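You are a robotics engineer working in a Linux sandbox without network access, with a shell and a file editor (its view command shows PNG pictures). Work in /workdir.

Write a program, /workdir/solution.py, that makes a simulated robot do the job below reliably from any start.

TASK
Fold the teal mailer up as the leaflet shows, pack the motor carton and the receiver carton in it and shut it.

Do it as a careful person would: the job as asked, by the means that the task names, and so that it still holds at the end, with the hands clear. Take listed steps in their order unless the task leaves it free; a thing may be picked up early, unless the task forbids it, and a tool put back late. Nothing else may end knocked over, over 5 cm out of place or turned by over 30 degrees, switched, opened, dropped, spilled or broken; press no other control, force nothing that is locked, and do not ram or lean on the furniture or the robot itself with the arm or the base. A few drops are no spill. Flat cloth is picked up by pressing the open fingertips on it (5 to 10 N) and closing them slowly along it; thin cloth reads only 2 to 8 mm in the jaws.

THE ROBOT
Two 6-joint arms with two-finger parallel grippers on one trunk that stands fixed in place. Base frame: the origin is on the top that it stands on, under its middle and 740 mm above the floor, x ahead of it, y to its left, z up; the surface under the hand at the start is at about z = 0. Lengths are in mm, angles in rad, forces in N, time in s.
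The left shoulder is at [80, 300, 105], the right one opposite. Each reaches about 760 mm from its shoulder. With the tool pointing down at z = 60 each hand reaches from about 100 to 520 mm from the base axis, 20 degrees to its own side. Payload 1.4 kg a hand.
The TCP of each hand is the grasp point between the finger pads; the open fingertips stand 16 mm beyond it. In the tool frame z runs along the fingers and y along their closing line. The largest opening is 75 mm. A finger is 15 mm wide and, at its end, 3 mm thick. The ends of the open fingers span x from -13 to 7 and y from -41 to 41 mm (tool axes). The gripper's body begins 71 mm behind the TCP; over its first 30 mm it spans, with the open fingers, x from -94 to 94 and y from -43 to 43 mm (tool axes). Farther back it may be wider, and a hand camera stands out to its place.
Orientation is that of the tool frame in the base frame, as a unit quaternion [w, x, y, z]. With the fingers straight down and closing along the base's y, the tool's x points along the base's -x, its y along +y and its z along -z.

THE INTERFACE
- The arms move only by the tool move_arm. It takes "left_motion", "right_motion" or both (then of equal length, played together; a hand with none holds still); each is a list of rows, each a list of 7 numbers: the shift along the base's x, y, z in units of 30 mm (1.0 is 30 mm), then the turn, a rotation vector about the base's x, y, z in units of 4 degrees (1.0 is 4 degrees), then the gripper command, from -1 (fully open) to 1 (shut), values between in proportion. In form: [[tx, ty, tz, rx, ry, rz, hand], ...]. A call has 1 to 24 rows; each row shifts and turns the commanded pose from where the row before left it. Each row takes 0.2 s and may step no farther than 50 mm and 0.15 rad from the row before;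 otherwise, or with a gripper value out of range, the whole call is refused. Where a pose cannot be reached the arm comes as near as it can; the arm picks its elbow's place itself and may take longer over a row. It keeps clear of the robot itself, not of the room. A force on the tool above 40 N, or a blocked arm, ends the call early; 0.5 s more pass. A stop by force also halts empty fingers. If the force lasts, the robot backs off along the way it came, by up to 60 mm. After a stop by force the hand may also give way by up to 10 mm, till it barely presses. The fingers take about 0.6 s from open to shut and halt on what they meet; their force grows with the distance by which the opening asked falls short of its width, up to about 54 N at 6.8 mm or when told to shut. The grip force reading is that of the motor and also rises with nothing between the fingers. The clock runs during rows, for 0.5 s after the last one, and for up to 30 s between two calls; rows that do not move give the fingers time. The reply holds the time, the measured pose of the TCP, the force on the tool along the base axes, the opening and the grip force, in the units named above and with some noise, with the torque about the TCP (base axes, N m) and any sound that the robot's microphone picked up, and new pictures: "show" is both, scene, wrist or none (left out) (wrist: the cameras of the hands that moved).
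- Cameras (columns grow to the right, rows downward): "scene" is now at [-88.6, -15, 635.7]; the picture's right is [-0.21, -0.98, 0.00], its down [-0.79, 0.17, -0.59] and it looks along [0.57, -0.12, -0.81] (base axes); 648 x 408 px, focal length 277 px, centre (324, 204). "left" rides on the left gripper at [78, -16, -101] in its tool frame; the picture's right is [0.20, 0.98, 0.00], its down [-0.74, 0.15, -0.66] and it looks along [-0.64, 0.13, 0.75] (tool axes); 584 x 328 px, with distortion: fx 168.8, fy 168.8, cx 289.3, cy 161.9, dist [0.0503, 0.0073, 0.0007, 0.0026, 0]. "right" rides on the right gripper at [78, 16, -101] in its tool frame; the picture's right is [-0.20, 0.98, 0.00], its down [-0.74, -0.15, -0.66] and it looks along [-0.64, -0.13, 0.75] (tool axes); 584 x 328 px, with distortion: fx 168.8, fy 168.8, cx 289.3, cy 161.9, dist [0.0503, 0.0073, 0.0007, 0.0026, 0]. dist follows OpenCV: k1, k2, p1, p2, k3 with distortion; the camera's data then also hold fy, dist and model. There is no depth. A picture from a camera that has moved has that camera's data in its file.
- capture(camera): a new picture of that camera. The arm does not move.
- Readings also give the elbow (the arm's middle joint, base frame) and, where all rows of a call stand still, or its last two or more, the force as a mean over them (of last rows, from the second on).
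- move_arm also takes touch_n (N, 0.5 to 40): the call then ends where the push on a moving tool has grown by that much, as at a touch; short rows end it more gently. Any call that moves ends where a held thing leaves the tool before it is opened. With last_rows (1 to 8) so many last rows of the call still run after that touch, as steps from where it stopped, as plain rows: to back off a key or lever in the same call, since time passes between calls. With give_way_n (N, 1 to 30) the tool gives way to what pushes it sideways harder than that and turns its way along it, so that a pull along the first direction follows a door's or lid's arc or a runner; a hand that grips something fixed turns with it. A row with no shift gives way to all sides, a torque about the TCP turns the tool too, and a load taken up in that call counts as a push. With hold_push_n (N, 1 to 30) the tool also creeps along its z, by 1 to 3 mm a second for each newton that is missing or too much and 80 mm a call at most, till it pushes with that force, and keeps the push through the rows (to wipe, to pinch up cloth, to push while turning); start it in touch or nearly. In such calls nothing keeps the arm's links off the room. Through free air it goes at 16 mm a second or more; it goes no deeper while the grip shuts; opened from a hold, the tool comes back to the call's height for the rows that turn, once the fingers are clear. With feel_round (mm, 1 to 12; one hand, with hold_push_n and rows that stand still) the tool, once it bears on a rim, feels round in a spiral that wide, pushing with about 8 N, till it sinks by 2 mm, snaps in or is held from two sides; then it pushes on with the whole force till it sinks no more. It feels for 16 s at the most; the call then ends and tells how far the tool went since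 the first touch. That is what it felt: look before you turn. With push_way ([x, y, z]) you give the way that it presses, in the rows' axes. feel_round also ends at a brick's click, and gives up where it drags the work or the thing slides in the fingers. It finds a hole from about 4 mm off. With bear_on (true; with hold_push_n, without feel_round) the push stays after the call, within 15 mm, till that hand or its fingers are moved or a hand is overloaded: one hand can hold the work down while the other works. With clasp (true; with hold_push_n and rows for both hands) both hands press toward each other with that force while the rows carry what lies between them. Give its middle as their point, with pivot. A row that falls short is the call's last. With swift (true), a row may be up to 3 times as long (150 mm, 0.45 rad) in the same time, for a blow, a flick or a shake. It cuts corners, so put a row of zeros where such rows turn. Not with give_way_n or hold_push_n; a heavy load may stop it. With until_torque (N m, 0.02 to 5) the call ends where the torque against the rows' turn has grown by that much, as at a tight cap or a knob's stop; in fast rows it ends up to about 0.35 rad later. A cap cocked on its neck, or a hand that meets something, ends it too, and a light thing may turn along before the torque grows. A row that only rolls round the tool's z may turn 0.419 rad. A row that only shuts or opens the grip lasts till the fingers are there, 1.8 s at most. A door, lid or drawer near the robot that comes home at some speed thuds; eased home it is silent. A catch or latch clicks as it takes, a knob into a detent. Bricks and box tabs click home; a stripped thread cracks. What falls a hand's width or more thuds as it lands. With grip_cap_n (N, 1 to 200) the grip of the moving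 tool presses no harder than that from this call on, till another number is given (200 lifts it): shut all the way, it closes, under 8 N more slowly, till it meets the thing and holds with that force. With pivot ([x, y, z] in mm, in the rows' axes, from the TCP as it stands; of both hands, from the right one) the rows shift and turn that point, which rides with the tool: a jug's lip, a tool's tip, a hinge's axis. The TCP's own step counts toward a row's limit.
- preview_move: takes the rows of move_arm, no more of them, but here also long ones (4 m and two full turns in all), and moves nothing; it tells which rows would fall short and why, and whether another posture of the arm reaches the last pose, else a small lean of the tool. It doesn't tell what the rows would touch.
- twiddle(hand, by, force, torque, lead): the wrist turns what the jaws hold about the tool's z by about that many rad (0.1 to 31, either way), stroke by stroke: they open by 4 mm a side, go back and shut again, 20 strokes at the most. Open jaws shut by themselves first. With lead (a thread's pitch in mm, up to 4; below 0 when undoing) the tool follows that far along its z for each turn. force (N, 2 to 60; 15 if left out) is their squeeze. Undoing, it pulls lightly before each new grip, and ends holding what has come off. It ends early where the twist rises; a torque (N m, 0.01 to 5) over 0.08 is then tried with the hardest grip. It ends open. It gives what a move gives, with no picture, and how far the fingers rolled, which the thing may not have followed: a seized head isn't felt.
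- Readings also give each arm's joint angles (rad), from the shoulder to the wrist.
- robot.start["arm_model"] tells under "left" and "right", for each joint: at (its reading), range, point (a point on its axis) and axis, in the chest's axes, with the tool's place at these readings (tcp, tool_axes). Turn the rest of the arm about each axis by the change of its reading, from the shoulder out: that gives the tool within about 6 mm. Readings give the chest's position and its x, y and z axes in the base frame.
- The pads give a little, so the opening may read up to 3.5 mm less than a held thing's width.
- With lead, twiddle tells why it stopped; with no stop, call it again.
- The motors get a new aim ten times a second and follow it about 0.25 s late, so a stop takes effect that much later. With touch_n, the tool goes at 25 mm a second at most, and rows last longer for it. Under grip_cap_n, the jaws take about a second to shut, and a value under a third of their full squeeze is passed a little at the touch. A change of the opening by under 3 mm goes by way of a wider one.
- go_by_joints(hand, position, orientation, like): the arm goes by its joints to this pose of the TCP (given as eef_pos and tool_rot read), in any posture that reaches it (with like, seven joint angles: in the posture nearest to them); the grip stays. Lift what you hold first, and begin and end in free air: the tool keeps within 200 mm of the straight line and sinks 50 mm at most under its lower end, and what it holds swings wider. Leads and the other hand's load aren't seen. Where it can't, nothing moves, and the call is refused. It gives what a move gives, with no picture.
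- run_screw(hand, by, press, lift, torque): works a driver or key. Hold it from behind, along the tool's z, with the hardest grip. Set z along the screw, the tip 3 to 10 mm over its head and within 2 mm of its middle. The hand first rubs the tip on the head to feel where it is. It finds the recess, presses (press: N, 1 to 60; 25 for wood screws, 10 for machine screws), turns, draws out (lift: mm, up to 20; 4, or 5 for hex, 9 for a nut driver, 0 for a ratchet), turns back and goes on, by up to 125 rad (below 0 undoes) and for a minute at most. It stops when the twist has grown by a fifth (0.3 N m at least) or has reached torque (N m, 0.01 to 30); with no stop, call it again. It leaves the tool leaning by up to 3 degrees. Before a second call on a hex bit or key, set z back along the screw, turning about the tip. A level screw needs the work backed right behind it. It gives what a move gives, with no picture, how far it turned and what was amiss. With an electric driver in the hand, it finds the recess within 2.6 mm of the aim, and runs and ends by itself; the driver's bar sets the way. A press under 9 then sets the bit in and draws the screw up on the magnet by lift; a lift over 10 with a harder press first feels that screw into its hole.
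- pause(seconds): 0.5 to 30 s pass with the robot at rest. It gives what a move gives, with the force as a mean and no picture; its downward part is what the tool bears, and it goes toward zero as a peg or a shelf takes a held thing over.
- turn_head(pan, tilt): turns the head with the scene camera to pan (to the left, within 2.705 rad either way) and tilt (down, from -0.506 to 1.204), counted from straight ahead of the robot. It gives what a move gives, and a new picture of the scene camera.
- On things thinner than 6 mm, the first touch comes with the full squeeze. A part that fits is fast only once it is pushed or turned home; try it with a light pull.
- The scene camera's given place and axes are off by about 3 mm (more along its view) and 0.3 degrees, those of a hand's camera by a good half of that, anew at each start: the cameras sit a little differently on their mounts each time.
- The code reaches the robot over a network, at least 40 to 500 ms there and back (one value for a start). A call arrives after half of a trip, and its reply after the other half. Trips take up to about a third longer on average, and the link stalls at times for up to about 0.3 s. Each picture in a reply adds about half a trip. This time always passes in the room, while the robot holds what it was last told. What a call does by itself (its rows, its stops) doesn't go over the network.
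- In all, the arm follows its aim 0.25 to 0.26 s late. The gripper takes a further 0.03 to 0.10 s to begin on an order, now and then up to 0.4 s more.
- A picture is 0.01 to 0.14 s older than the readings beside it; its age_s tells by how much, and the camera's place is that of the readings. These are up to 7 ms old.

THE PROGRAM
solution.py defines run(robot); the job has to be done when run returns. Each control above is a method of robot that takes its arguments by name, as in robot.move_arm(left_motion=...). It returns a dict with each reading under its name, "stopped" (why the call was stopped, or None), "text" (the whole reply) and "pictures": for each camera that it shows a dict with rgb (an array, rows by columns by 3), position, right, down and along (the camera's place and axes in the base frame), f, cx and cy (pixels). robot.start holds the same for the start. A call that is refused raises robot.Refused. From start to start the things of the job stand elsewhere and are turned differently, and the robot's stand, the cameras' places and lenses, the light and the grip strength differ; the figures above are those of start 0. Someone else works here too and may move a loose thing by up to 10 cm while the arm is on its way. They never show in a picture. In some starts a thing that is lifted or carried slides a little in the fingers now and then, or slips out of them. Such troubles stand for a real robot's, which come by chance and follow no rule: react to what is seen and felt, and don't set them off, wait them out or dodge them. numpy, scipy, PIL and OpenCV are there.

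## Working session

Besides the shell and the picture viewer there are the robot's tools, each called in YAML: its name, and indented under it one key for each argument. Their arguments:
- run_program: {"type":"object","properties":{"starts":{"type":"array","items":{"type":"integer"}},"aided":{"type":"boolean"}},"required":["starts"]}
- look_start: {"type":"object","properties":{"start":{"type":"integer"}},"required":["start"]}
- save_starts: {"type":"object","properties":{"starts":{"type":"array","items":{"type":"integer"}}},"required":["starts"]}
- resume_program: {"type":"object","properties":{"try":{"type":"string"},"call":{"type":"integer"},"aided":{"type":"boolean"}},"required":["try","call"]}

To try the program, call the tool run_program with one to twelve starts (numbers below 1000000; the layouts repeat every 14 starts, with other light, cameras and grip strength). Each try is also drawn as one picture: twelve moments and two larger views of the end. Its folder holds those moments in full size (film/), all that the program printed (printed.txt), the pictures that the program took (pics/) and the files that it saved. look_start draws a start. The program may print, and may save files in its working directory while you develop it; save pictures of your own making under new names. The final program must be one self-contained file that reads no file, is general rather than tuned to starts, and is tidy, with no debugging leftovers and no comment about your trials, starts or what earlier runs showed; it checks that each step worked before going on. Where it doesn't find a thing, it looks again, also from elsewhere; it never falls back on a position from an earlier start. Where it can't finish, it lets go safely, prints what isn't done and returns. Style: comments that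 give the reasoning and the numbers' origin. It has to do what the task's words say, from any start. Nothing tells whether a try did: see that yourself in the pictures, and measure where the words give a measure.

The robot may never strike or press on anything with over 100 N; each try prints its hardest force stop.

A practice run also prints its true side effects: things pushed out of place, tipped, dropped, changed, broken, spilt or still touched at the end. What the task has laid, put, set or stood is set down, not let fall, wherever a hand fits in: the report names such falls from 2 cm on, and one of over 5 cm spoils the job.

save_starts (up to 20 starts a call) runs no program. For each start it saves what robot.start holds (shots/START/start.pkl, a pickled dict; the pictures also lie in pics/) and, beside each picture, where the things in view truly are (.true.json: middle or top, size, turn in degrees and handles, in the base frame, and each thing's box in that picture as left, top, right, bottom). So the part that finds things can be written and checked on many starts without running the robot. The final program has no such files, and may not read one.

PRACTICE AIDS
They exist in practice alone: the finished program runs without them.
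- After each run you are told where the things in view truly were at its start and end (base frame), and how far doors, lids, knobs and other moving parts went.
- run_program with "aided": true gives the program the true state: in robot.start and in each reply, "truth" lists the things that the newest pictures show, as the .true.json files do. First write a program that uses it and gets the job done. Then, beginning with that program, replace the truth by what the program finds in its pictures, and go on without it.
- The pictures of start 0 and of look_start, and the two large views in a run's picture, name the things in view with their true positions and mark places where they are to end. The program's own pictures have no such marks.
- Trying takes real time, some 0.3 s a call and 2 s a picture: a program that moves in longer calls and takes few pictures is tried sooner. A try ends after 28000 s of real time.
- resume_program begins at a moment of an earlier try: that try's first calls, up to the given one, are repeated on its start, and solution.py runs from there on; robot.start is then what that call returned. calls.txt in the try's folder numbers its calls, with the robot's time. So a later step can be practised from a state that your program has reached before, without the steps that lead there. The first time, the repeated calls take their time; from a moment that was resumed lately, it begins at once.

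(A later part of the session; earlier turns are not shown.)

```bash
cd /workdir; ls; wc -l src/*.py dev/*.py | tail -50; cat dev/b.sh
```

```text
__pycache__
dev
pics
runs
shots
solution.py
src
start0
tmp
    14 src/g_run.py
   112 dev/base.py
    20 dev/c1.py
    19 dev/c2.py
    37 dev/c3.py
    29 dev/clr.py
    18 dev/col.py
    75 dev/devkit.py
    60 dev/dry.py
    18 dev/e1.py
    24 dev/e2.py
    13 dev/e3.py
    17 dev/e4.py
    21 dev/fake.py
    62 dev/flat.py
    18 dev/j1.py
    41 dev/kin.py
   114 dev/kit.py
     5 dev/m1.py
    16 dev/m2.py
    16 dev/m3.py
    12 dev/mont.py
     2 dev/n1.py
   238 dev/ops.py
    13 dev/q1.py
    41 dev/rect.py
     6 dev/rs.py
   167 dev/sim.py
    17 dev/t.py
     6 dev/t1.py
     8 dev/v1.py
    44 dev/v10.py
    11 dev/v11.py
    44 dev/v12.py
     6 dev/v13.py
    16 dev/v14.py
     7 dev/v15.py
    11 dev/v16.py
    21 dev/v2.py
    29 dev/v3.py
     8 dev/v4.py
     7 dev/v5.py
     9 dev/v6.py
    27 dev/v7.py
    42 dev/v8.py
    41 dev/v9.py
    35 dev/v9h.py
    56 dev/vkit.py
    32 dev/x1.py
  3240 total
#!/bin/bash
cd /workdir/dev; cat ../src/[a-g]_*.py kit.py "$@" > /workdir/solution.py; python3 -m py_compile /workdir/solution.py; date
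```

```bash
cd /workdir; cat src/a_core.py src/f_fold.py
```

```text
import copy
import re

import cv2
import numpy as np
from scipy.ndimage import map_coordinates
from scipy.spatial.distance import cdist
from scipy.spatial.transform import Rotation

HANDS = ("left", "right")
OTHER = {"left": "right", "right": "left"}
SIGN = {"left": 1, "right": -1}
UP = np.array([0.0, 0.0, 1.0])


class GiveUp(Exception):
    """A step could not be completed."""


class Setback(GiveUp):
    """One attempt at a step went wrong."""


# --------------------------------------------------------------------------- geometry

def unit(v):
    v = np.asarray(v, float)
    return v / np.linalg.norm(v)


def turn(v):
    """Rotation matrix of a rotation vector (rad)."""
    x, y, z = v
    a = np.sqrt(x * x + y * y + z * z)
    K = np.array([[0, -z, y], [z, 0, -x], [-y, x, 0]], float)
    if a < 1e-9:
        return np.eye(3) + K
    return np.eye(3) + np.sin(a) / a * K + (1 - np.cos(a)) / a ** 2 * K @ K


def turn_deg(axis, angle):
    return turn(np.asarray(axis, float) * np.radians(angle))


def turn_between(A, B):
    """Rotation vector that takes the axes A to the axes B."""
    return Rotation.from_matrix(B @ A.T).as_rotvec()


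def shift_between(a, b):
    """Shift and turn from one pose (place, axes) to another."""
    return np.r_[b[0] - a[0], turn_between(a[1], b[1])]


def orthonormal(M):
    U, _, V = np.linalg.svd(M)
    return U @ V


def sind(a):
    return np.sin(np.radians(a))


def cosd(a):
    return np.cos(np.radians(a))


def wrap(a):
    return (a + 180) % 360 - 180


def attitude(cam, roll=0, pitch=0):
    """Tool axes for a hand that points down.

    cam is the bearing of the hand's camera side (the tool's x, the straight side of the fingers).
    pitch leans the hand's top toward that side; roll then leans it toward the bearing cam - 90.
    The closing line stays in the upright plane square to cam.
    """
    down = np.diag([1.0, -1.0, -1.0])
    return turn_deg(UP, cam) @ turn_deg([1, 0, 0], roll) @ turn_deg([0, 1, 0], pitch) @ down


class Way:
    """A way point: the place midway between the fingertips, the tool's axes, the opening, and the
    force that the tips are to press with. What is None stays as it was."""

    def __init__(self, tip=None, R=None, width=None, force=None):
        self.tip = None if tip is None else np.asarray(tip, float)
        self.R = R
        self.width = width
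        self.force = None if force is None else np.asarray(force, float)

    def after(self, last):
        pick = lambda a, b: b if a is None else a
        return Way(pick(self.tip, last.tip), pick(self.R, last.R),
                   pick(self.width, last.width), pick(self.force, last.force))


# --------------------------------------------------------------------------- arms

TIP = 16.0                      # fingertips beyond the TCP
OPEN = 75.0
JOINTS = [0, 1, 3, 4, 5, 6]     # the third of the seven readings is a dummy
# Joint stiffness (N m/rad) and the lag that friction causes (rad), both from the difference
# between commanded and measured joint angles under known loads and in free motion.
STIFFNESS = np.array([80.0, 80.0, 80.0, 10.0, 10.0, 10.0])
FRICTION_LAG = np.radians([0.25, 0.6, 0.65, 0.65, 0.5, 0.3])


class Arm:
    """One arm's kinematics, in terms of its joint readings."""

    def __init__(self, model, chest):
        self.at = np.array(model["at"])[JOINTS]
        self.limits = np.array(model["range"])[JOINTS]
        self.points = np.array(model["point"])[JOINTS] + chest
        self.axes = np.array([unit(a) for a in np.array(model["axis"])[JOINTS]])
        self.tcp = np.array(model["tcp"]) + chest
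        self.R = orthonormal(np.array(model["tool_axes"]).T)
        self.usual = self.solve(np.array([280, 220 * np.sign(self.points[0, 1]), 50]), attitude(180), self.at)[0]
        self.usual_place = self.pose(self.usual)[0]

    def corrected(self, errors):
        """The arm as it truly is. The errors are six joint offsets (degrees), how far the TCP is off
        in a usual posture (mm), and the tilt of the whole arm about x and y (degrees)."""
        arm, tilt = copy.copy(self), turn(np.radians([*errors[9:], 0]))
        arm.at = self.at - np.radians(errors[:6])
        shift = self.usual_place + errors[6:9] - tilt @ arm.pose(self.usual)[0]
        arm.points, arm.tcp = self.points @ tilt.T + shift, tilt @ self.tcp + shift
        arm.axes, arm.R = self.axes @ tilt.T, tilt @ self.R
        return arm

    def chain(self, q):
        """TCP, tool axes, and each joint's point and axis at the joint angles q."""
        R, t = np.eye(3), np.zeros(3)
        points, axes = np.empty((6, 3)), np.empty((6, 3))
        for i in range(6):
            points[i], axes[i] = R @ self.points[i] + t, R @ self.axes[i]
            R = R @ turn(self.axes[i] * (q[i] - self.at[i]))
            t = points[i] - R @ self.points[i]
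        return R @ self.tcp + t, R @ self.R, points, axes

    def pose(self, q):
        return self.chain(q)[:2]

    def solve(self, p, R, q, margin=None):
        """Joint angles for a TCP pose, starting from q, and the error left (mm; 150 mm a rad).
        With a margin the readings stay that far within their limits; where a limit is in the way,
        the fingertips keep their place and the tool leans instead."""
        q = np.array(q, float)
        low, high = (-np.inf, np.inf) if margin is None else self.limits.T + [[margin], [-margin]]
        for _ in range(50):
            now, R_now, points, axes = self.chain(q)
            tip = now + TIP * R_now[:, 2]
            error = np.r_[p + TIP * R[:, 2] - tip, 150 * turn_between(R_now, R)]
            J = np.vstack([np.cross(axes, tip - points).T, 150 * axes.T])
            step = np.linalg.solve(J.T @ J + 25 * np.eye(6), J.T @ error)
            blocked = ((q <= low) & (step < 0)) | ((q >= high) & (step > 0))
            if blocked.any():
                weight = np.array([1, 1, 1, 0.15, 0.15, 0.15])
                J = J * weight[:, None] * ~blocked
                step = np.linalg.solve(J.T @ J + 25 * np.eye(6), J.T @ (error * weight))
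            if np.abs(step).max() < 5e-5:
                break
            q = np.clip(q + step * min(1, 0.4 / np.abs(step).max()), low, high)
        return q, np.linalg.norm(error)

    def levers(self, q):
        """Joint torque (N m) for each newton at the fingertips: 6 x 3."""
        p, R, points, axes = self.chain(q)
        return np.cross(axes, p + TIP * R[:, 2] - points) / 1000


class Hands:
    """Moves the fingertips along way points in true coordinates.

    The joints are soft, so each row's command is the wanted posture plus what friction and the
    wanted contact force will take away from it.
    """

    def __init__(self, robot):
        self.robot = robot
        self.reading = dict(robot.start)
        chest = np.array(self.reading["chest position"])
        self.model = {h: Arm(robot.start["arm_model"][h], chest) for h in HANDS}   # as the controller has it
        self.arm = dict(self.model)                                                # as calibrated
        self.command = {h: self.read_pose(h) for h in HANDS}
        self.heading = {h: np.zeros(6) for h in HANDS}      # each joint's last direction, -1 to 1
        self.goal = {h: Way(self.tip(h), self.pose(h)[1], OPEN, np.zeros(3)) for h in HANDS}

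    def correct(self, h, errors):
        """Takes on a calibration; the hand stays where it is."""
        self.arm[h] = self.model[h].corrected(errors)
        self.goal[h] = Way(self.tip(h), self.pose(h)[1], self.goal[h].width, np.zeros(3))

    def joints(self, h):
        return np.array(self.reading[h + "_joint angles"])[JOINTS]

    def read_pose(self, h):
        w, x, y, z = self.reading[h + "_tool_rot"]
        return np.array(self.reading[h + "_eef_pos"]), Rotation.from_quat([x, y, z, w]).as_matrix()

    def fine_joints(self, h):
        """The pose reading has more digits than the joint readings."""
        return self.model[h].solve(*self.read_pose(h), self.joints(h))[0]

    def pose(self, h):
        return self.arm[h].pose(self.fine_joints(h))

    def tip(self, h):
        p, R = self.pose(h)
        return p + TIP * R[:, 2]

    def width(self, h):
        return self.reading[h + "_width"]

    def force(self, h):
        """The force that the fingertips exert, from how far the joints lag behind their command."""
        arm, q = self.arm[h], self.fine_joints(h)
        lag = self.model[h].solve(*self.command[h], q)[0] - q - self.heading[h] * FRICTION_LAG
        doubt = STIFFNESS * FRICTION_LAG
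        return np.linalg.lstsq(arm.levers(q) / doubt[:, None], STIFFNESS * lag / doubt, rcond=None)[0]

    def take(self, reply):
        self.reading.update(reply)
        return reply

    def route(self, h, way, start=None):
        """Way points that swing round the arm's first axis to `way`. The hand turns the way round
        that its last joint allows, and swings wide enough for its camera to pass the arm's foot."""
        foot = self.arm[h].points[0] * [1, 1, 0]

        def polar(way):
            x, y, z = way.tip - foot
            bearing = np.degrees(np.arctan2(y, x))
            R = turn_deg(UP, -bearing) @ way.R
            lean = unit(np.cross(R[:, 2], UP) + [1e-9, 0, 0]) * np.arccos(np.clip(-R[2, 2], -1, 1))
            back = -turn(-lean) @ R[:, 0]
            return np.array([bearing, np.hypot(x, y), z, np.degrees(np.arctan2(back[1], back[0])), *lean])

        first, last = polar(start or self.goal[h]), polar(way)
        wide = min(1, max(abs(last - first)[[0, 3]]) / 45)
        ways = []
        for k in np.linspace(0, 1, 9)[1:-1]:
            bearing, radius, z, twist, *lean = first + k * (last - first)
            radius += max(0, 245 - radius) * wide * min(1, 1.5 * np.sin(np.pi * k))
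            about = turn_deg(UP, bearing)
            ways.append(Way(foot + about @ [radius, 0, z], about @ turn(lean) @ attitude(180 + twist), way.width))
        return ways + [way]

    def plan(self, h, ways, step):
        """Cuts the way into rows. Each is (commanded pose, goal, joint headings)."""
        arm, last, heading = self.arm[h], self.goal[h], self.heading[h]
        q = arm.solve(last.tip - TIP * last.R[:, 2], last.R, self.joints(h), 0.02)[0]
        rows = []
        for way in ways:
            way = way.after(last)
            spin = turn_between(last.R, way.R)
            count = int(np.ceil(max(1e-6, np.linalg.norm(way.tip - last.tip) / step,
                                    np.linalg.norm(spin) / min(0.115, 0.012 * step),
                                    np.linalg.norm(way.force - last.force) / 4)))
            for k in np.arange(1, count + 1) / count:
                goal = Way(last.tip + k * (way.tip - last.tip), turn(k * spin) @ last.R, way.width,
                           last.force + k * (way.force - last.force))
                before = q
                q, miss = arm.solve(goal.tip - TIP * goal.R[:, 2], goal.R, q, 0.02)
                if miss > 1:
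                    self.out_of_reach(h, goal, miss, q)
                heading = np.clip(heading + (q - before) / np.radians(0.05), -1, 1)
                aim = q + heading * FRICTION_LAG + arm.levers(q) @ goal.force / STIFFNESS
                aim = np.clip(aim, arm.limits[:, 0] + 0.003, arm.limits[:, 1] - 0.003)
                rows.append((self.model[h].pose(aim), goal, heading))
            last = way
        return rows

    def out_of_reach(self, h, goal, miss, q):
        pass

    def go(self, moves, step=35, rest=0, **options):
        """moves maps each hand to a way point or a list of them; step is mm a row (0.2 s)."""
        plans = {h: self.plan(h, w if isinstance(w, list) else [w], step) for h, w in moves.items()}
        rows = [{h: plan[min(i, len(plan) - 1)] for h, plan in plans.items()}
                for i in range(max(map(len, plans.values())) + rest)]
        idle = {h: (self.command[h], self.goal[h], self.heading[h]) for h in HANDS if h not in moves}
        while rows:
            # A stop takes the pressure off a hand that only holds; it is put back with the next rows.
            restored = {h: row for h, row in idle.items() if self.command[h] is not row[0]}
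            rows = self.split([{**restored, **row} for row in rows])
            rows = rows[self.send(rows[:24], options):]

    def split(self, rows):
        """The interface allows 50 mm and 0.15 rad a row; longer ones are cut up."""
        short, last = [], dict(self.command)
        for row in rows:
            steps = {h: shift_between(last[h], row[h][0]) for h in row}
            parts = int(np.ceil(max(max(np.linalg.norm(s[:3]) / 49, np.linalg.norm(s[3:]) / 0.147, 1e-6)
                                    for s in steps.values())))
            for k in np.arange(1, parts + 1) / parts:
                short.append({h: ((last[h][0] + k * s[:3], turn(k * s[3:]) @ last[h][1]), *row[h][1:])
                              for h, s in steps.items()})
            last.update({h: row[h][0] for h in row})
        return short

    def send(self, rows, options):
        """Plays the rows in one call and tells how many of them ran."""
        motion = {}
        for h in rows[0]:
            poses = [self.command[h]] + [row[h][0] for row in rows]
            steps = [shift_between(a, b) for a, b in zip(poses, poses[1:])]
            motion[h + "_motion"] = [[*map(float, s[:3] / 30), *map(float, np.degrees(s[3:]) / 4),
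                                      float(1 - 2 * row[h][1].width / OPEN)] for s, row in zip(steps, rows)]
        reply = self.take(self.robot.move_arm(**motion, **options))
        stopped = re.search(r"stopped in row (\d+)", reply["text"])
        done = int(stopped.group(1)) if stopped else len(rows)
        for h in rows[0]:
            self.command[h], self.goal[h], self.heading[h] = rows[done - 1][h]
        if stopped or any("out of reach" in key for key in reply):
            # A stop sets the commanded poses of both hands to the measured ones.
            self.command = {h: self.read_pose(h) for h in HANDS}
            # Card between open fingers counts as held, and losing touch with it as a slip.
            if "left the tool" in reply["text"]:
                return done - 1
            for h in HANDS:
                self.heading[h] = np.zeros(6)
                self.goal[h] = Way(self.tip(h), self.pose(h)[1], self.goal[h].width, np.zeros(3))
            raise Setback(reply["stopped"] or "a pose was out of reach")
        return done


class Frame:
    """The mailer's frame as one hand sees it: origin under the middle of the base, u toward the
    lid, v toward that hand's own side, z up. Both hands can so share one description of a move."""

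    def __init__(self, place, hand):
        self.origin = np.array([place[0], place[1], 0.0])
        self.yaw, self.sign = place[2], SIGN[hand]
        self.axes = turn_deg(UP, self.yaw) @ np.diag([1.0, self.sign, 1.0])

    def point(self, p):
        return self.origin + self.axes @ np.asarray(p, float)
< truncated lines 341-547 >
...f.look({**dict(zip(("x", "y", "yaw"), place)), "front": upright})
        if not self.is_at(place, 20, 10):
            raise Setback("the mailer has not come along")

    def let_go(self, look=True):
        if self.holding:
            (h, f, a), self.holding = self.holding, None
            self.hands.go({h: [Way(force=(0, 0, 0)), Way(width=36), Way(width=36), self.on_front(f, a, 36, 60)]}, step=25)
            self.park(h)
            if look:
                self.look()

    def back_ear(self, h):
        """Two sweeps of the fingertip: one from behind the wall, and one from the side that takes
        the ear nearly flat onto the wall."""
        self.hold_front(OTHER[h], STATION[h])
        H, f, back = self.hands, self.frame(h), min(self.eyes["back"], 83)

        def at(a, R, force=0):
            # The push on the ear also turns the wall: forward at first, then backward.
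            angles = dict(back_ear=a, back=back + force * np.interp(a, [0, 90, 150], [3, 0, -8]))
            return f.way(fold((71, 113.7, -4), **angles), R, 0, spin(**angles) @ [0, 0, force])

        R = leaning(195, 104, 56)
        H.go({h: [moved(at(-35, R), f.axes @ [0, 50, 40]), at(-35, R)]}, step=25)
        H.go({h: [at(a, R, 1.7 * (a > 0)) for a in np.linspace(-20, 112, 9)]
              + [at(50, R), moved(at(40, R), f.axes @ [0, 60, 30])]}, step=14)
        R = leaning(80, 116, 48)
        H.go({h: [moved(at(28, R), f.axes @ shift) for shift in ([-20, 75, 35], [-12, 28, 8])]}, step=25)
        H.go({h: [at(a, R, 1.7 * (a > 45)) for a in np.linspace(28, 172, 13)]}, step=12, rest=1)
        H.go({h: [at(a, R) for a in np.linspace(157, 80, 5)] + [moved(at(80, R), f.axes @ [-10, 45, 15])]}, step=20, rest=1)
        self.look({f"{h} back ear": 90})

    def front_ear(self, h):
        self.hold_front(OTHER[h], STATION[h])
        H, f = self.hands, self.frame(h)

        def at(a, force=0):
            angles = dict(front_ear=a, front=self.eyes["front"])
            return f.way(fold((-82, 112.7, -4), **angles), leaning(92, 84, 46), 0, spin(**angles) @ [0, 0, force])

        H.go({h: [moved(at(0), f.axes @ [0, 45, 10]), moved(at(-50), f.axes @ [-5, 30, 10]), at(-50)]}, step=25)
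        H.go({h: [at(a, 1.7 * (a > 0)) for a in np.linspace(-35, 158, 15)]}, step=12, rest=1)
        # Only from behind the wall does an ear that still stands out show against the bench.
        H.go({h: [at(a) for a in np.linspace(143, 70, 6)]
              + [moved(at(70), f.axes @ shift) for shift in ([0, 60, 30], [80, 85, 40])]}, step=20, rest=1)
        self.look({f"{h} front ear": 90})
        self.park(h)

    def right_back_wall(self, h):
        """A back wall that leans back lifts its ears into the way of the side walls. A push behind
        the lid sets it up as far as the ears allow."""
        H, f, start = self.hands, self.frame(h), self.eyes["back"]

        def at(a, out=0):
            u, z = arc(112, a, 5)
            return f.way((u, 84 + out, z), (180, 62, 6), 0)

        H.go({h: [at(start, 90), at(start - 18, 80), at(start - 18)]}, step=25)
        H.go({h: [at(a) for a in np.linspace(start - 18, 100, 5)]}, step=12, rest=1)
        H.go({h: [at(72), at(70, 80), at(90, 100)]}, step=20)
        self.park(h)
        self.look()

    def side_wall(self, h):
        """Raises the outer wall, rolls the inner one over the ears and presses its tabs home."""
        self.hold_front(OTHER[h], STATION[h])
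        if self.eyes["back"] < 79:
            self.right_back_wall(h)
        H, f, (o, g, upright), u, pitch = self.hands, self.frame(h), self.holding, -10, 26
        # The holding hand tips the mailer by 8 degrees, which lifts this side off the bench.
        held, tipped, edge = self.on_front(g, upright, 0), turn_deg(g.axes[:, 0], 8 * SIGN[h]), g.point((0, 83, 0))
        low = lambda v, z: f.way((u, v, z), (180, 48, 0), 0)
        H.go({o: Way(edge + tipped @ (held.tip - edge) + 2 * UP, tipped @ held.R, 0, (0, 0, 0)), h: low(232, 40)}, step=25)
        H.go({h: [low(228, 7), low(194, 6)]}, step=14)

        def raised(a, force=0):
            return f.way(fold((u, 194, -4 - 17 * sind(max(42 - a, 0))), outer=a),
                         (180, np.interp(a, [15, 90], [48, 60]), np.interp(a, [10, 60], [0, pitch])), 0,
                         spin(outer=a) @ [0, 0, force])

        H.go({o: [held, self.on_front(g, upright, 0, force=12)], h: raised(14)}, step=12, rest=1)
        H.go({h: [raised(a, 1) for a in np.linspace(14, 94, 9)]}, step=18, rest=1)
        self.look({f"{h} outer": 90}, ())
        if self.eyes[f"{h} outer"] < 70:
            raise Setback(f"the {h} outer wall has not come up")
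        f = self.frame(h)

        def rolled(a, width=None, force=0):
            """One finger turns the inner wall by a, while the other backs the outer wall."""
            inner = max(a - 90, min(a / 2, 7))
            tip = fold((u, 198, -0.5), inner=inner, top=a - inner, outer=90)
            roll = np.interp(a, [30, 45, 70, 90, 120, 150, 170], [60, 56, 42, 33, 20, 6, 0])
            if width is None:
                width = min(OPEN, (85.5 - tip[1]) / cosd(roll)) if a > 45 else OPEN
            return f.way(tip, (180, roll, pitch), width, (0, 0, -force), finger=(0, -1, 1))

        H.go({h: [rolled(5, width) for width in np.linspace(0, OPEN, 11)]}, step=12)
        H.go({h: [rolled(a, force=2.2 * sind(a)) for a in (15, 30, 45, 60, 72, 84, 96, 108, 120)]}, step=8, rest=1)
        self.let_go(look=False)
        H.go({h: [rolled(a, force=force) for a, force in ((130, 3), (140, 4), (150, 5), (155, 5))]}, step=5, rest=2)
        self.look({f"{h} top": 90, f"{h} inner": 65}, [o])
        self.seat(h, u, pitch)

    def seat(self, h, u, pitch):
        """The fingers pinch the double wall to its finished thickness, which brings the tabs over
        their slots, and pull it down until they click."""
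        H, f = self.hands, self.frame(h)
        at = lambda z, width, force=0: f.way((u, 80, z), (180, 0, pitch), width, (0, 0, -force))
        for width in (9.1, 8.7, 9.5, 8.3):
            H.go({h: at(17, width)}, step=3, rest=2)
            heard = H.reading["text"]
            H.go({h: [at(15, width, 6), at(7, width, 8)]}, step=2.5, rest=1)
            heard += H.reading["text"]
            H.go({h: Way(force=(0, 0, 0))}, rest=1)
            if "click" in heard:
                break
            H.go({h: [Way(width=15), at(24, 15)]}, step=8)
        v = f.local(H.tip(h))[1]
        H.go({h: [Way(width=30), Way(width=30), f.way((u - 10, v, 80), (180, 0, pitch), 30)]}, step=20)
        self.park()
        shut = {f"{h} {name}": 90 for name in ("outer", "top", "inner", "front ear", "back ear")}
        if "click" in heard:
            self.eyes.locked |= set(shut)
        self.look(shut)

    def fold_tray(self):
        eyes = self.eyes
        self.until("folding the front wall", lambda: eyes["front"] > 70, self.front_wall)
        self.until("folding the back wall", lambda: eyes["back"] > 70, self.back_wall)
        for h in ("right", "left"):
            self.until(f"folding the {h} back ear", lambda: eyes[f"{h} back ear"] > 65, lambda n: self.back_ear(h))
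            self.until(f"folding the {h} front ear", lambda: eyes[f"{h} front ear"] > 65, lambda n: self.front_ear(h))
        for h in ("left", "right"):
            self.until(f"folding the {h} side", lambda: f"{h} inner" in eyes.locked, lambda n: self.side_wall(h))

    def bring_to(self, place):
        def attempt(n):
            self.hold_front("left", place, 82)
            self.let_go()

        self.until("moving the tray", lambda: self.is_at(place, 18, 9), attempt)

    def tuck_flap(self, attempt):
        """The left hand pinches the lid below the crease. The right one twists the flap over, and
        then presses it further with one finger."""
        H, f, g = self.hands, self.frame("right"), self.frame("left")
        lid = dict(lid=self.eyes["lid"], back=self.eyes["back"])
        aside = lambda way, shift: moved(way, f.axes @ shift)

        def on_lid(width, out=0):
            return g.way(fold((158 + out * sind(24), 60 + out * cosd(24), CARD / 2), **lid), spin(**lid) @ side_on(24), width)

        def on_flap(a, width, out=0):
            return f.way(fold((237.5 + out * sind(55), 12 + out * cosd(55), CARD / 2), tuck=a, **lid),
                         spin(tuck=a, **lid) @ side_on(55), width)

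        def over_flap(a, out=0, force=2):
            off = 1.5 + 3 * max(cosd(a), 0)
            tip = (203.5 + 44 * cosd(a) + off * sind(a) + out, 12 + out, 1.5 + 44 * sind(a) - off * cosd(a))
            push = force * np.interp(a, [48, 88], [0, 1]) * np.array([-max(cosd(a), 0), 0, -sind(a)])
            return f.way(fold(tip, **lid), spin(**lid) @ side_on(55), 60, push, finger=(-1, 0, 0))

        H.go({"left": [on_lid(55, 90), on_lid(55)]}, step=25)
        H.go({"left": on_lid(0)}, rest=2)
        start = self.eyes["tuck"]
        H.go({"right": [aside(on_flap(start, 50), shift) for shift in ([0, 150, -50], [0, 90, -10], [0, 50, 0], [0, 0, 0])]}, step=25)
        H.go({"right": on_flap(start, 0)}, rest=2)
        H.go({"right": [on_flap(a, 0) for a in np.linspace(start, 94, 10)[1:]]}, step=20, rest=1)
        H.go({"right": [on_flap(a, 0) for a in np.linspace(94, 48, 5)[1:]] + [on_flap(48, 30)] * 2 + [on_flap(48, 30, 40)]}, step=20)
        H.go({"right": [over_flap(48, 25), over_flap(40)]}, step=20)
        H.go({"right": [over_flap(a) for a in np.linspace(48, 90, 6)]}, step=15, rest=1)
        H.go({"right": [over_flap(a) for a in np.linspace(90, 110 + 8 * attempt, 4)]}, step=8, rest=1)
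        H.go({"right": [over_flap(a, force=0) for a in np.linspace(95, 55, 4)]
              + [over_flap(55, 15, 0), aside(over_flap(55, 15, 0), [0, 90, 0])]}, step=15)
        H.go({"left": [on_lid(55)] * 3 + [on_lid(55, 90)]}, step=25)
        self.park()
        self.look({"tuck": 57})

    def wing(self, h, attempt):
        """One finger turns the wing in while the other backs the lid, and both pinch it nearly flat."""
        self.hold_front(OTHER[h], WING_STATION[h], 82)
        H, f, start = self.hands, self.frame(h), self.eyes["back"] + 0.4 * self.eyes["lid"] - 12

        def at(a, back=90, out=0, width=None):
            off = 1.5 + 3 * max(cosd(a), 0)
            depth, force = 40 * sind(a) - off * cosd(a), 0
            if width is None:
                width = 60 if a < 100 else min(60, depth + np.interp(a, [100, 130], [12, 1.5]))
                force = 2.4 * (back > 80)
            tip = (154, 71.4 + 40 * cosd(a) + off * sind(a) + out, 1.5 + depth + np.interp(a, [0, 30, 90, 130], [0, 8, 5, 0]))
            return f.way(fold(tip, back=back), spin(back=90) @ side_on(24), width,
                         (-force * max(cosd(a), 0), -force * sind(a), 0), finger=(-1, 0, 0))

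        H.go({h: [at(0, start, 60), at(0, start)]}, step=25)
        H.go({h: [at(0, back) for back in np.linspace(start, 90, 4)] + [at(a) for a in np.linspace(0, 100, 9)]}, step=12, rest=1)
        H.go({h: [at(a) for a in np.linspace(100, 165 + 4 * attempt, 8)]}, step=8, rest=2)
        H.go({h: [at(a, width=72) for a in np.linspace(145, 85, 4)] + [at(85, out=70, width=72)]}, step=15)
        self.park(h)
        self.look({f"{h} wing": 90})

    def shut(self, attempt):
        """One finger lies on the tuck flap and one behind the lid. The flap is kept bent far enough
        to pass inside the front wall while the lid comes down; then the lid is pressed home."""
        H, f, flap, back = self.hands, self.frame("right"), self.eyes["tuck"], self.eyes["back"]
        v, r, bent, lag, lift = 4, 38, 116, 20, 2
        normal = lambda a: np.array([-sind(a), 0, cosd(a)])

        def on_flap(a, lid=0, lean=0, behind=0, up=0, load=0.7):
            """The flap at a and the lid at `lid`; the hand leans forward by `lean`, and the rear
            finger stays `behind` the lid. The forces are those that the two creases take."""
            angles = dict(lid=lid, back=np.interp(a, [flap + 10, 95], [back, 91]))
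            tip = fold((203.5 + r, v, -1.5 * max(cosd(a + lid - lean), 0)), tuck=a, **angles)
            R, (along, _, across) = spin(back=90 + lean), spin(**angles).T
            width = (tip - fold((150, 0, 0), **angles)) @ across / (R[:, 2] @ across)
            lever = (tip - width * R[:, 2] - fold((110, v, 0), **angles)) @ along
            on_tuck = 160 * np.interp(a, [flap, bent], [0.15, 1]) / r
            on_lid = max(0, 170 * min(1, lid / 15) - on_tuck * (r + 93.5 * cosd(a))) / lever * (behind == 0)
            force = load * (on_lid * normal(lid + 90) + on_tuck * normal(lid + a + 90))
            return f.way(tip + (up + lift) * UP, R @ side_on(50), min(OPEN, width + behind), np.minimum(force, [0, 99, 99]),
                         finger=R[:, 2])

        reach = 93.5 - r * sind(bent - 90 + lag) / cosd(lag)

        def on_lid(lid, lean, width, force=3, up=0):
            return f.way(fold((110 + reach, v, 0), lid=lid, back=91) + (up + lift) * UP, spin(back=90 + lean) @ side_on(50),
                         width, (0, 0, -force), finger=(1, 0, 1))

        start = on_flap(flap, behind=18, up=30, load=0)
        H.go({"right": [moved(start, f.axes @ shift) for shift in ([0, 150, -30], [0, 90, 0], [0, 0, 0])]}, step=25)
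        H.go({"right": [on_flap(a, np.interp(a, [flap, 85], [0, 4]), np.interp(a, [70, 95], [0, 5 - lag]),
                                np.interp(a, [flap, 100], [18, 12])) for a in np.linspace(flap, 94, 6)]}, step=8, rest=1)
        H.go({"right": [on_flap(96, 5, 5 - lag, 5), on_flap(bent - 8, 7, 7 - lag)]}, step=4, rest=1)
        for a, lids, step in ((bent - 8, (10, 16, 22), 10), (bent - 8, (28, 33, 38), 10), (bent, (46, 50, 54), 8), (bent, (58, 63), 8)):
            H.go({"right": [on_flap(a, lid, lid - lag) for lid in lids]}, step=step, rest=1)
        H.go({"right": [on_lid(64, 33, 45), on_lid(64, 26, 50), on_lid(65, 20, 55), on_lid(67, 15, 60)]}, step=10, rest=1)
        H.go({"right": [on_lid(lid, 12, 60) for lid in (72, 78, 84, 90)] + [on_lid(90, 12, 60, 10)]}, step=5, rest=2)
        # The front finger then squeezes the front wall against the flap, which holds by friction.
        H.go({"right": [on_lid(90, 12, width, 10) for width in np.linspace(56, 95.5 - reach, 8)]}, step=5, rest=2)
        H.go({"right": [on_lid(90, 12, 32, 6), on_lid(90, 12, 36, 6), on_lid(90, 12, 36, 0), on_lid(90, 12, 36, 0, 30)]}, step=6)
        H.go({"right": on_lid(90, 0, 60, 0, 100)})
        self.park()
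        self.look({"lid": 90, "tuck": 90, "back": 90, "front": 90})

    def close_lid(self):
        eyes = self.eyes
        self.bring_to(LID_STATION)
        self.until("folding the tuck flap", lambda: eyes["tuck"] > 45, self.tuck_flap)
        for h in HANDS:
            self.until(f"folding the {h} wing", lambda: eyes[f"{h} wing"] > 80, lambda n: self.wing(h, n))
        self.let_go()
        self.until("shutting the lid", lambda: eyes["lid"] + eyes["back"] > 172, self.shut)
```

```bash
cd /workdir; sed -n '335,400p' src/a_core.py; echo ------; sed -n '1,200p' src/f_fold.py | head -205
```

```text
        self.origin = np.array([place[0], place[1], 0.0])
        self.yaw, self.sign = place[2], SIGN[hand]
        self.axes = turn_deg(UP, self.yaw) @ np.diag([1.0, self.sign, 1.0])

    def point(self, p):
        return self.origin + self.axes @ np.asarray(p, float)

    def local(self, p):
        return self.axes.T @ (p - self.origin)

    def way(self, p, pose, width, force=(0, 0, 0), finger=None):
        """pose is (cam, roll, pitch) or the tool's axes. With finger, p is the tip of the finger
        that lies toward that direction."""
        R = attitude(*pose) if len(np.shape(pose)) == 1 else pose
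        R = self.axes @ R @ np.diag([1.0, self.sign, 1.0])
        tip = self.point(p)
        if finger is not None:
            tip = tip - np.sign(R[:, 1] @ self.axes @ finger) * width / 2 * R[:, 1]
        return Way(tip, R, width, self.axes @ np.asarray(force, float))
------


# --------------------------------------------------------------------------- folding

# A crease springs back to about 0.6 of the angle that it was bent to, so each is bent far past the
# angle at which it is to stay. The mailer's places keep its base on a bench that ends at x = 300.
QUARTER = (245, -40, 90)        # the front wall points at the right hand
STATION = {"left": (256, -70, -13), "right": (254, -8, 8)}      # for work on that side
WING_STATION = {"left": (248, -35, 8), "right": (245, -18, -10)}
LID_STATION = (241, -11, 0)


def arc(r, angle, off=0):
    """Distance from the base's middle and height of a point r along the front or back wall, raised
    by the angle, and `off` to its outside."""
    return fold((49 + r, 0, CARD / 2 - off), back=angle)[[0, 2]]


def leaning(cam, toward, angle):
    """Tool axes for a hand whose top leans by the angle toward a bearing."""
    return turn_deg([-sind(toward), cosd(toward), 0], angle) @ attitude(cam)


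def side_on(tilt):
    """Tool axes for a hand that comes at the flat lid from the side, with a finger on either face,
    and points toward the hinge by the tilt."""
    z, x = np.array([-sind(tilt), -cosd(tilt), 0]), np.array([-cosd(tilt), sind(tilt), 0])
    return np.column_stack([x, np.cross(z, x), z])


def moved(way, shift):
    return Way(way.tip + shift, way.R, way.width, (0, 0, 0))


class Folder(Packer):
    def is_at(self, place, distance=15, angle=8):
        off = self.eyes.place() - place
        return np.hypot(*off[:2]) < distance and abs(wrap(off[2])) < angle

    def press(self, h, f, spot, pose, force, height=70):
        """Holds the card down on the bench with the shut fingertips."""
        at = lambda z, force=0: f.way((*spot, z), pose, 0, (0, 0, -force))
        self.hands.go({h: [at(height), at(14)]}, step=25)
        self.hands.go({h: [at(4), at(4, force)]}, step=6, rest=1)

    def release(self, h, height=70):
        self.hands.go({h: [Way(force=(0, 0, 0)), Way(self.hands.goal[h].tip * [1, 1, 0] + height * UP)]}, step=20)

    def stroke(self, goal):
        """Both hands press on the flat blank, 184 mm apart, and turn and shift it toward the goal.
        It follows about four fifths of their turn."""
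        H, f, off = self.hands, self.frame("left"), goal - self.eyes.place()
        shift, wanted = np.r_[off[:2], 0] / max(1, abs(wrap(off[2])) / 45), np.clip(wrap(off[2]) / 0.8, -70, 70)

        def spot(h, k):
            bearing = 90 * SIGN[h] + spin * (k - 0.5)
            return f.point((10, 0, 0)) + k * shift + [ahead + 92 * cosd(bearing), 92 * sind(bearing), 0]

        def at(h, k, z, force=0, pull=0):
            way = Frame(spot(h, k), h).way((0, 0, z), (cam[h], 16, 0), 0, (0, 0, -force))
            way.force += pull * unit(spot(h, k + 0.01) - spot(h, k) + [1e-9, 0, 0])
            return way

        def on_card(h):
            u, v, _ = f.local(spot(h, 0))
            return abs(u) < 98 and abs(v) < 108 or 0 < u < 240 and abs(v) < 60

        # Near the post and the arms' columns the hands press further forward and turn it less.
        options = []
        for spin in (wanted, wanted / 2, 0):
            for ahead in (0, 25, 50, 75):
                rooms = {h: [] for h in HANDS}
                for bearing in (180, 160, 200):
                    cam = dict.fromkeys(HANDS, bearing)
                    for h in HANDS:
                        rooms[h].append((min(45, self.room(h, [at(h, k, 4) for k in (0, 1)])), -abs(bearing - 180), bearing))
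                if all(map(on_card, HANDS)):
                    options.append((min(max(rooms[h])[0] for h in HANDS) + 0.2 * abs(spin) - 0.02 * ahead,
                                    spin, ahead, [max(rooms[h])[2] for h in HANDS]))
        _, spin, ahead, bearings = max(options)
        cam = dict(zip(HANDS, bearings))
        H.go({h: [moved(at(h, 0, 45), [35, 0, 0]), at(h, 0, 25)] for h in HANDS})
        H.go({h: [at(h, 0, 8), at(h, 0, 4, 7)] for h in HANDS}, step=12, rest=1)
        H.go({h: [at(h, k, 4, 7, 3.5) for k in np.linspace(0, 1, 7)[1:]] for h in HANDS}, step=6, rest=1)
        H.go({h: [at(h, 1, 4), at(h, 1, 30)] for h in HANDS}, step=15, rest=1)
        self.look({"yaw": self.eyes["yaw"] + 0.8 * spin}, ())

    def flick(self):
        """No finger gets under a panel that lies flat. A fingertip pushes on the front wall's cut
        edge with 14 N, so that it does not slip, and lifts it with the 3 N that the crease takes."""
        H, f, edge = self.hands, self.frame("right", -90), 109.5
        at = lambda v, z, force=(0, 0, 0): f.way((20, v + 1, z), (180, 0, 0), 0, force)

        def lifted(a):
            lift = 3.1 * min(1, a / 18)
            return at(*arc(60.5, a, 1.5), (0, -14 * cosd(a) - lift * sind(a), -14 * sind(a) + lift * cosd(a)))

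        H.go({"right": [at(edge + 14, 60), at(edge + 12, 8)]}, step=25)
        H.go({"right": [at(edge + 10, 0, (0, 0, -4)), at(edge, 0, (0, -2, -4)), at(edge, 0, (0, -14, -4))]}, step=4, rest=1)
        H.go({"right": [lifted(a) for a in np.linspace(0, 34, 7)]}, step=3)
        H.go({"right": [lifted(20), at(*arc(60.5, 17, 1.5), (0, -3, 0)), at(edge + 15, 25)]}, step=10)
        H.go({"right": f.way((22, 135, 30), (180, 55, 0), 0)}, step=20, rest=1)
        self.look(hands=["right"])

    def front_wall(self, attempt):
        """The left hand holds the base down; the right one gets under the wall and lays it over."""
        H = self.hands
        self.until("turning the blank", lambda: self.is_at(QUARTER), lambda n: self.stroke(QUARTER), 8)
        self.park()
        self.look()
        self.press("left", self.frame("left", -90), (0, 20), (180, 25, 0), 27)
        self.until("lifting the front wall's edge", lambda: self.eyes["front"] > 6, lambda n: self.flick())
        f = self.frame("right", -90)

        def at(a, off=3, force=0):
            v, z = arc(48, a, off)
            return f.way((22, v, max(z, 3.5)), (180, np.interp(a, [30, 100, 160], [55, 45, 25]), 0), 0,
                         force * np.array([0, -sind(a), cosd(a)]))

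        low = lambda v, z, force: f.way((22, v, z), (180, 55, 0), 0, force)
        H.go({"right": [low(125, 25, (0, 0, 0)), low(120, 3.5, (0, 0, -1))]}, step=12, rest=1)
        H.go({"right": low(97, 3.5, (0, -3, -1))}, step=5, rest=1)
        H.go({"right": [at(a, force=3) for a in np.linspace(10, 120, 15)]}, step=10, rest=1)
        H.go({"right": [at(a, force=4.5) for a in np.linspace(125, 165, 8)]}, step=5, rest=2)
        H.go({"right": [at(a) for a in np.linspace(165, 60, 8)] + [moved(at(60, 20), 50 * UP)]}, step=20)
        self.release("left")
        self.park()
        self.look({"front": 83})

    def swing(self, attempt):
        """Takes the blank by its upright front wall and turns it to HOME."""
        H, start, (u, z) = self.hands, self.eyes.place(), arc(35, self.eyes["front"])
        at = lambda place, up, width: Frame(place, "left").way((-u if width else -49, 25, z + up), (90, 0, 10), width)
        off = np.r_[(HOME - start)[:2], wrap(HOME[2] - start[2])]
        H.go({"left": [at(start, 60, 40), at(start, 0, 40)]}, step=20)
        H.go({"left": at(start, 0, 0)}, step=3, rest=3)
        H.go({"left": [at(start + k * off, 0, 0) for k in np.linspace(0, 1, 8)]}, step=15, rest=1)
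        H.go({"left": Way(width=40)}, rest=3)
        H.go({"left": at(HOME, 60, 40)})
        self.park()
        self.look(zip(("x", "y", "yaw"), HOME))

    def back_wall(self, attempt):
        """The lid overhangs the bench, so the right hand gets under it and lifts it with the back
        wall. The left hand holds the base, and moves out to the side wall before the lid gets to it."""
        H = self.hands
        self.until("turning the blank round", lambda: self.is_at(HOME, 20), self.swing)
        f, g = self.frame("right"), self.frame("left")

        def under_lid(a):
            u, z = arc(173, a, np.interp(a, [0, 60, 90, 130], [30, 20, 8, 3]))
            pose = (180, np.interp(a, [0, 20, 90, 150], [64, 68, 55, 30]), np.interp(a, [80, 120], [0, -10]))
            return f.way((u, np.interp(a, [60, 90], [35, 42]), z), pose, 0)

        def on_wall(a, force=0, off=3):
            u, z = arc(46, a, off)
            return f.way((u, 35, z), (180, 35, -5), 0, force * np.array([-sind(a), 0, cosd(a)]))

        self.press("left", g, (-8, 55), (90, 0, 33), 18, 90)
        H.go({"right": [f.way((222, 130, 60), (180, 64, 5), 0), f.way((222, 105, -25), (180, 64, 0), 0),
                        f.way((222, 35, -38), (180, 64, 0), 0)]}, step=25)
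        H.go({"right": [under_lid(a) for a in np.linspace(0, 76, 10)]}, step=25, rest=1)
        H.go({"right": [under_lid(a) for a in np.linspace(76, 32, 6)]}, step=25)
        self.release("left", 40)
        H.go({"left": g.way((0, 137, 50), (180, 28, 0), 0)})
        self.press("left", g, (0, 137), (180, 28, 0), 20, 40)
        H.go({"right": [under_lid(a) for a in np.linspace(32, 130, 13)]}, step=25, rest=1)
        # The last of the way is pressed on the wall itself, or the lid's crease would give instead.
        H.go({"right": [on_wall(130, 2, 6), on_wall(140, 4)]}, step=15, rest=1)
        H.go({"right": [on_wall(150, 6), on_wall(162, 12)]}, step=6, rest=1)
        H.go({"right": [on_wall(a) for a in np.linspace(150, 85, 6)]
              + [on_wall(85, 0, 15), moved(on_wall(85, 0, 15), f.axes @ [20, 130, 20])]}, step=20)
        self.release("left")
        self.park()
        self.look({"back": 83})

    def on_front(self, f, a, width, up=0, force=0):
        """A hand that comes from its side and has the front wall, at the angle a, between its fingers."""
        return f.way(fold((-84, 48, CARD / 2), front=a) + [-0.2 * up, 0, up], (90, a - 90, 17), width, (0, 0, -force))

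    def hold_front(self, h, place, upright=90):
        """Takes the mailer by its front wall, moves it to a place and holds it down there."""
        if self.holding and self.holding[0] == h:
            return
        self.let_go()
        H, f, a = self.hands, self.frame(h), self.eyes["front"]
        H.go({h: [self.on_front(f, min(a, upright), 36, up) for up in (60, 0)]}, step=25)
        H.go({h: self.on_front(f, a, 0)}, rest=2)
        if H.width(h) > 8:
            raise Setback("the front wall is not in the grip")
        f = Frame(place, h)
        H.go({h: [self.on_front(f, upright, 0), self.on_front(f, upright, 0, force=10)]}, step=15, rest=1)
        self.holding = h, f, upright
        self.look({**dict(zip(("x", "y", "yaw"), place)), "front": upright})
        if not self.is_at(place, 20, 10):
            raise Setback("the mailer has not come along")

    def let_go(self, look=True):
        if self.holding:
            (h, f, a), self.holding = self.holding, None
```

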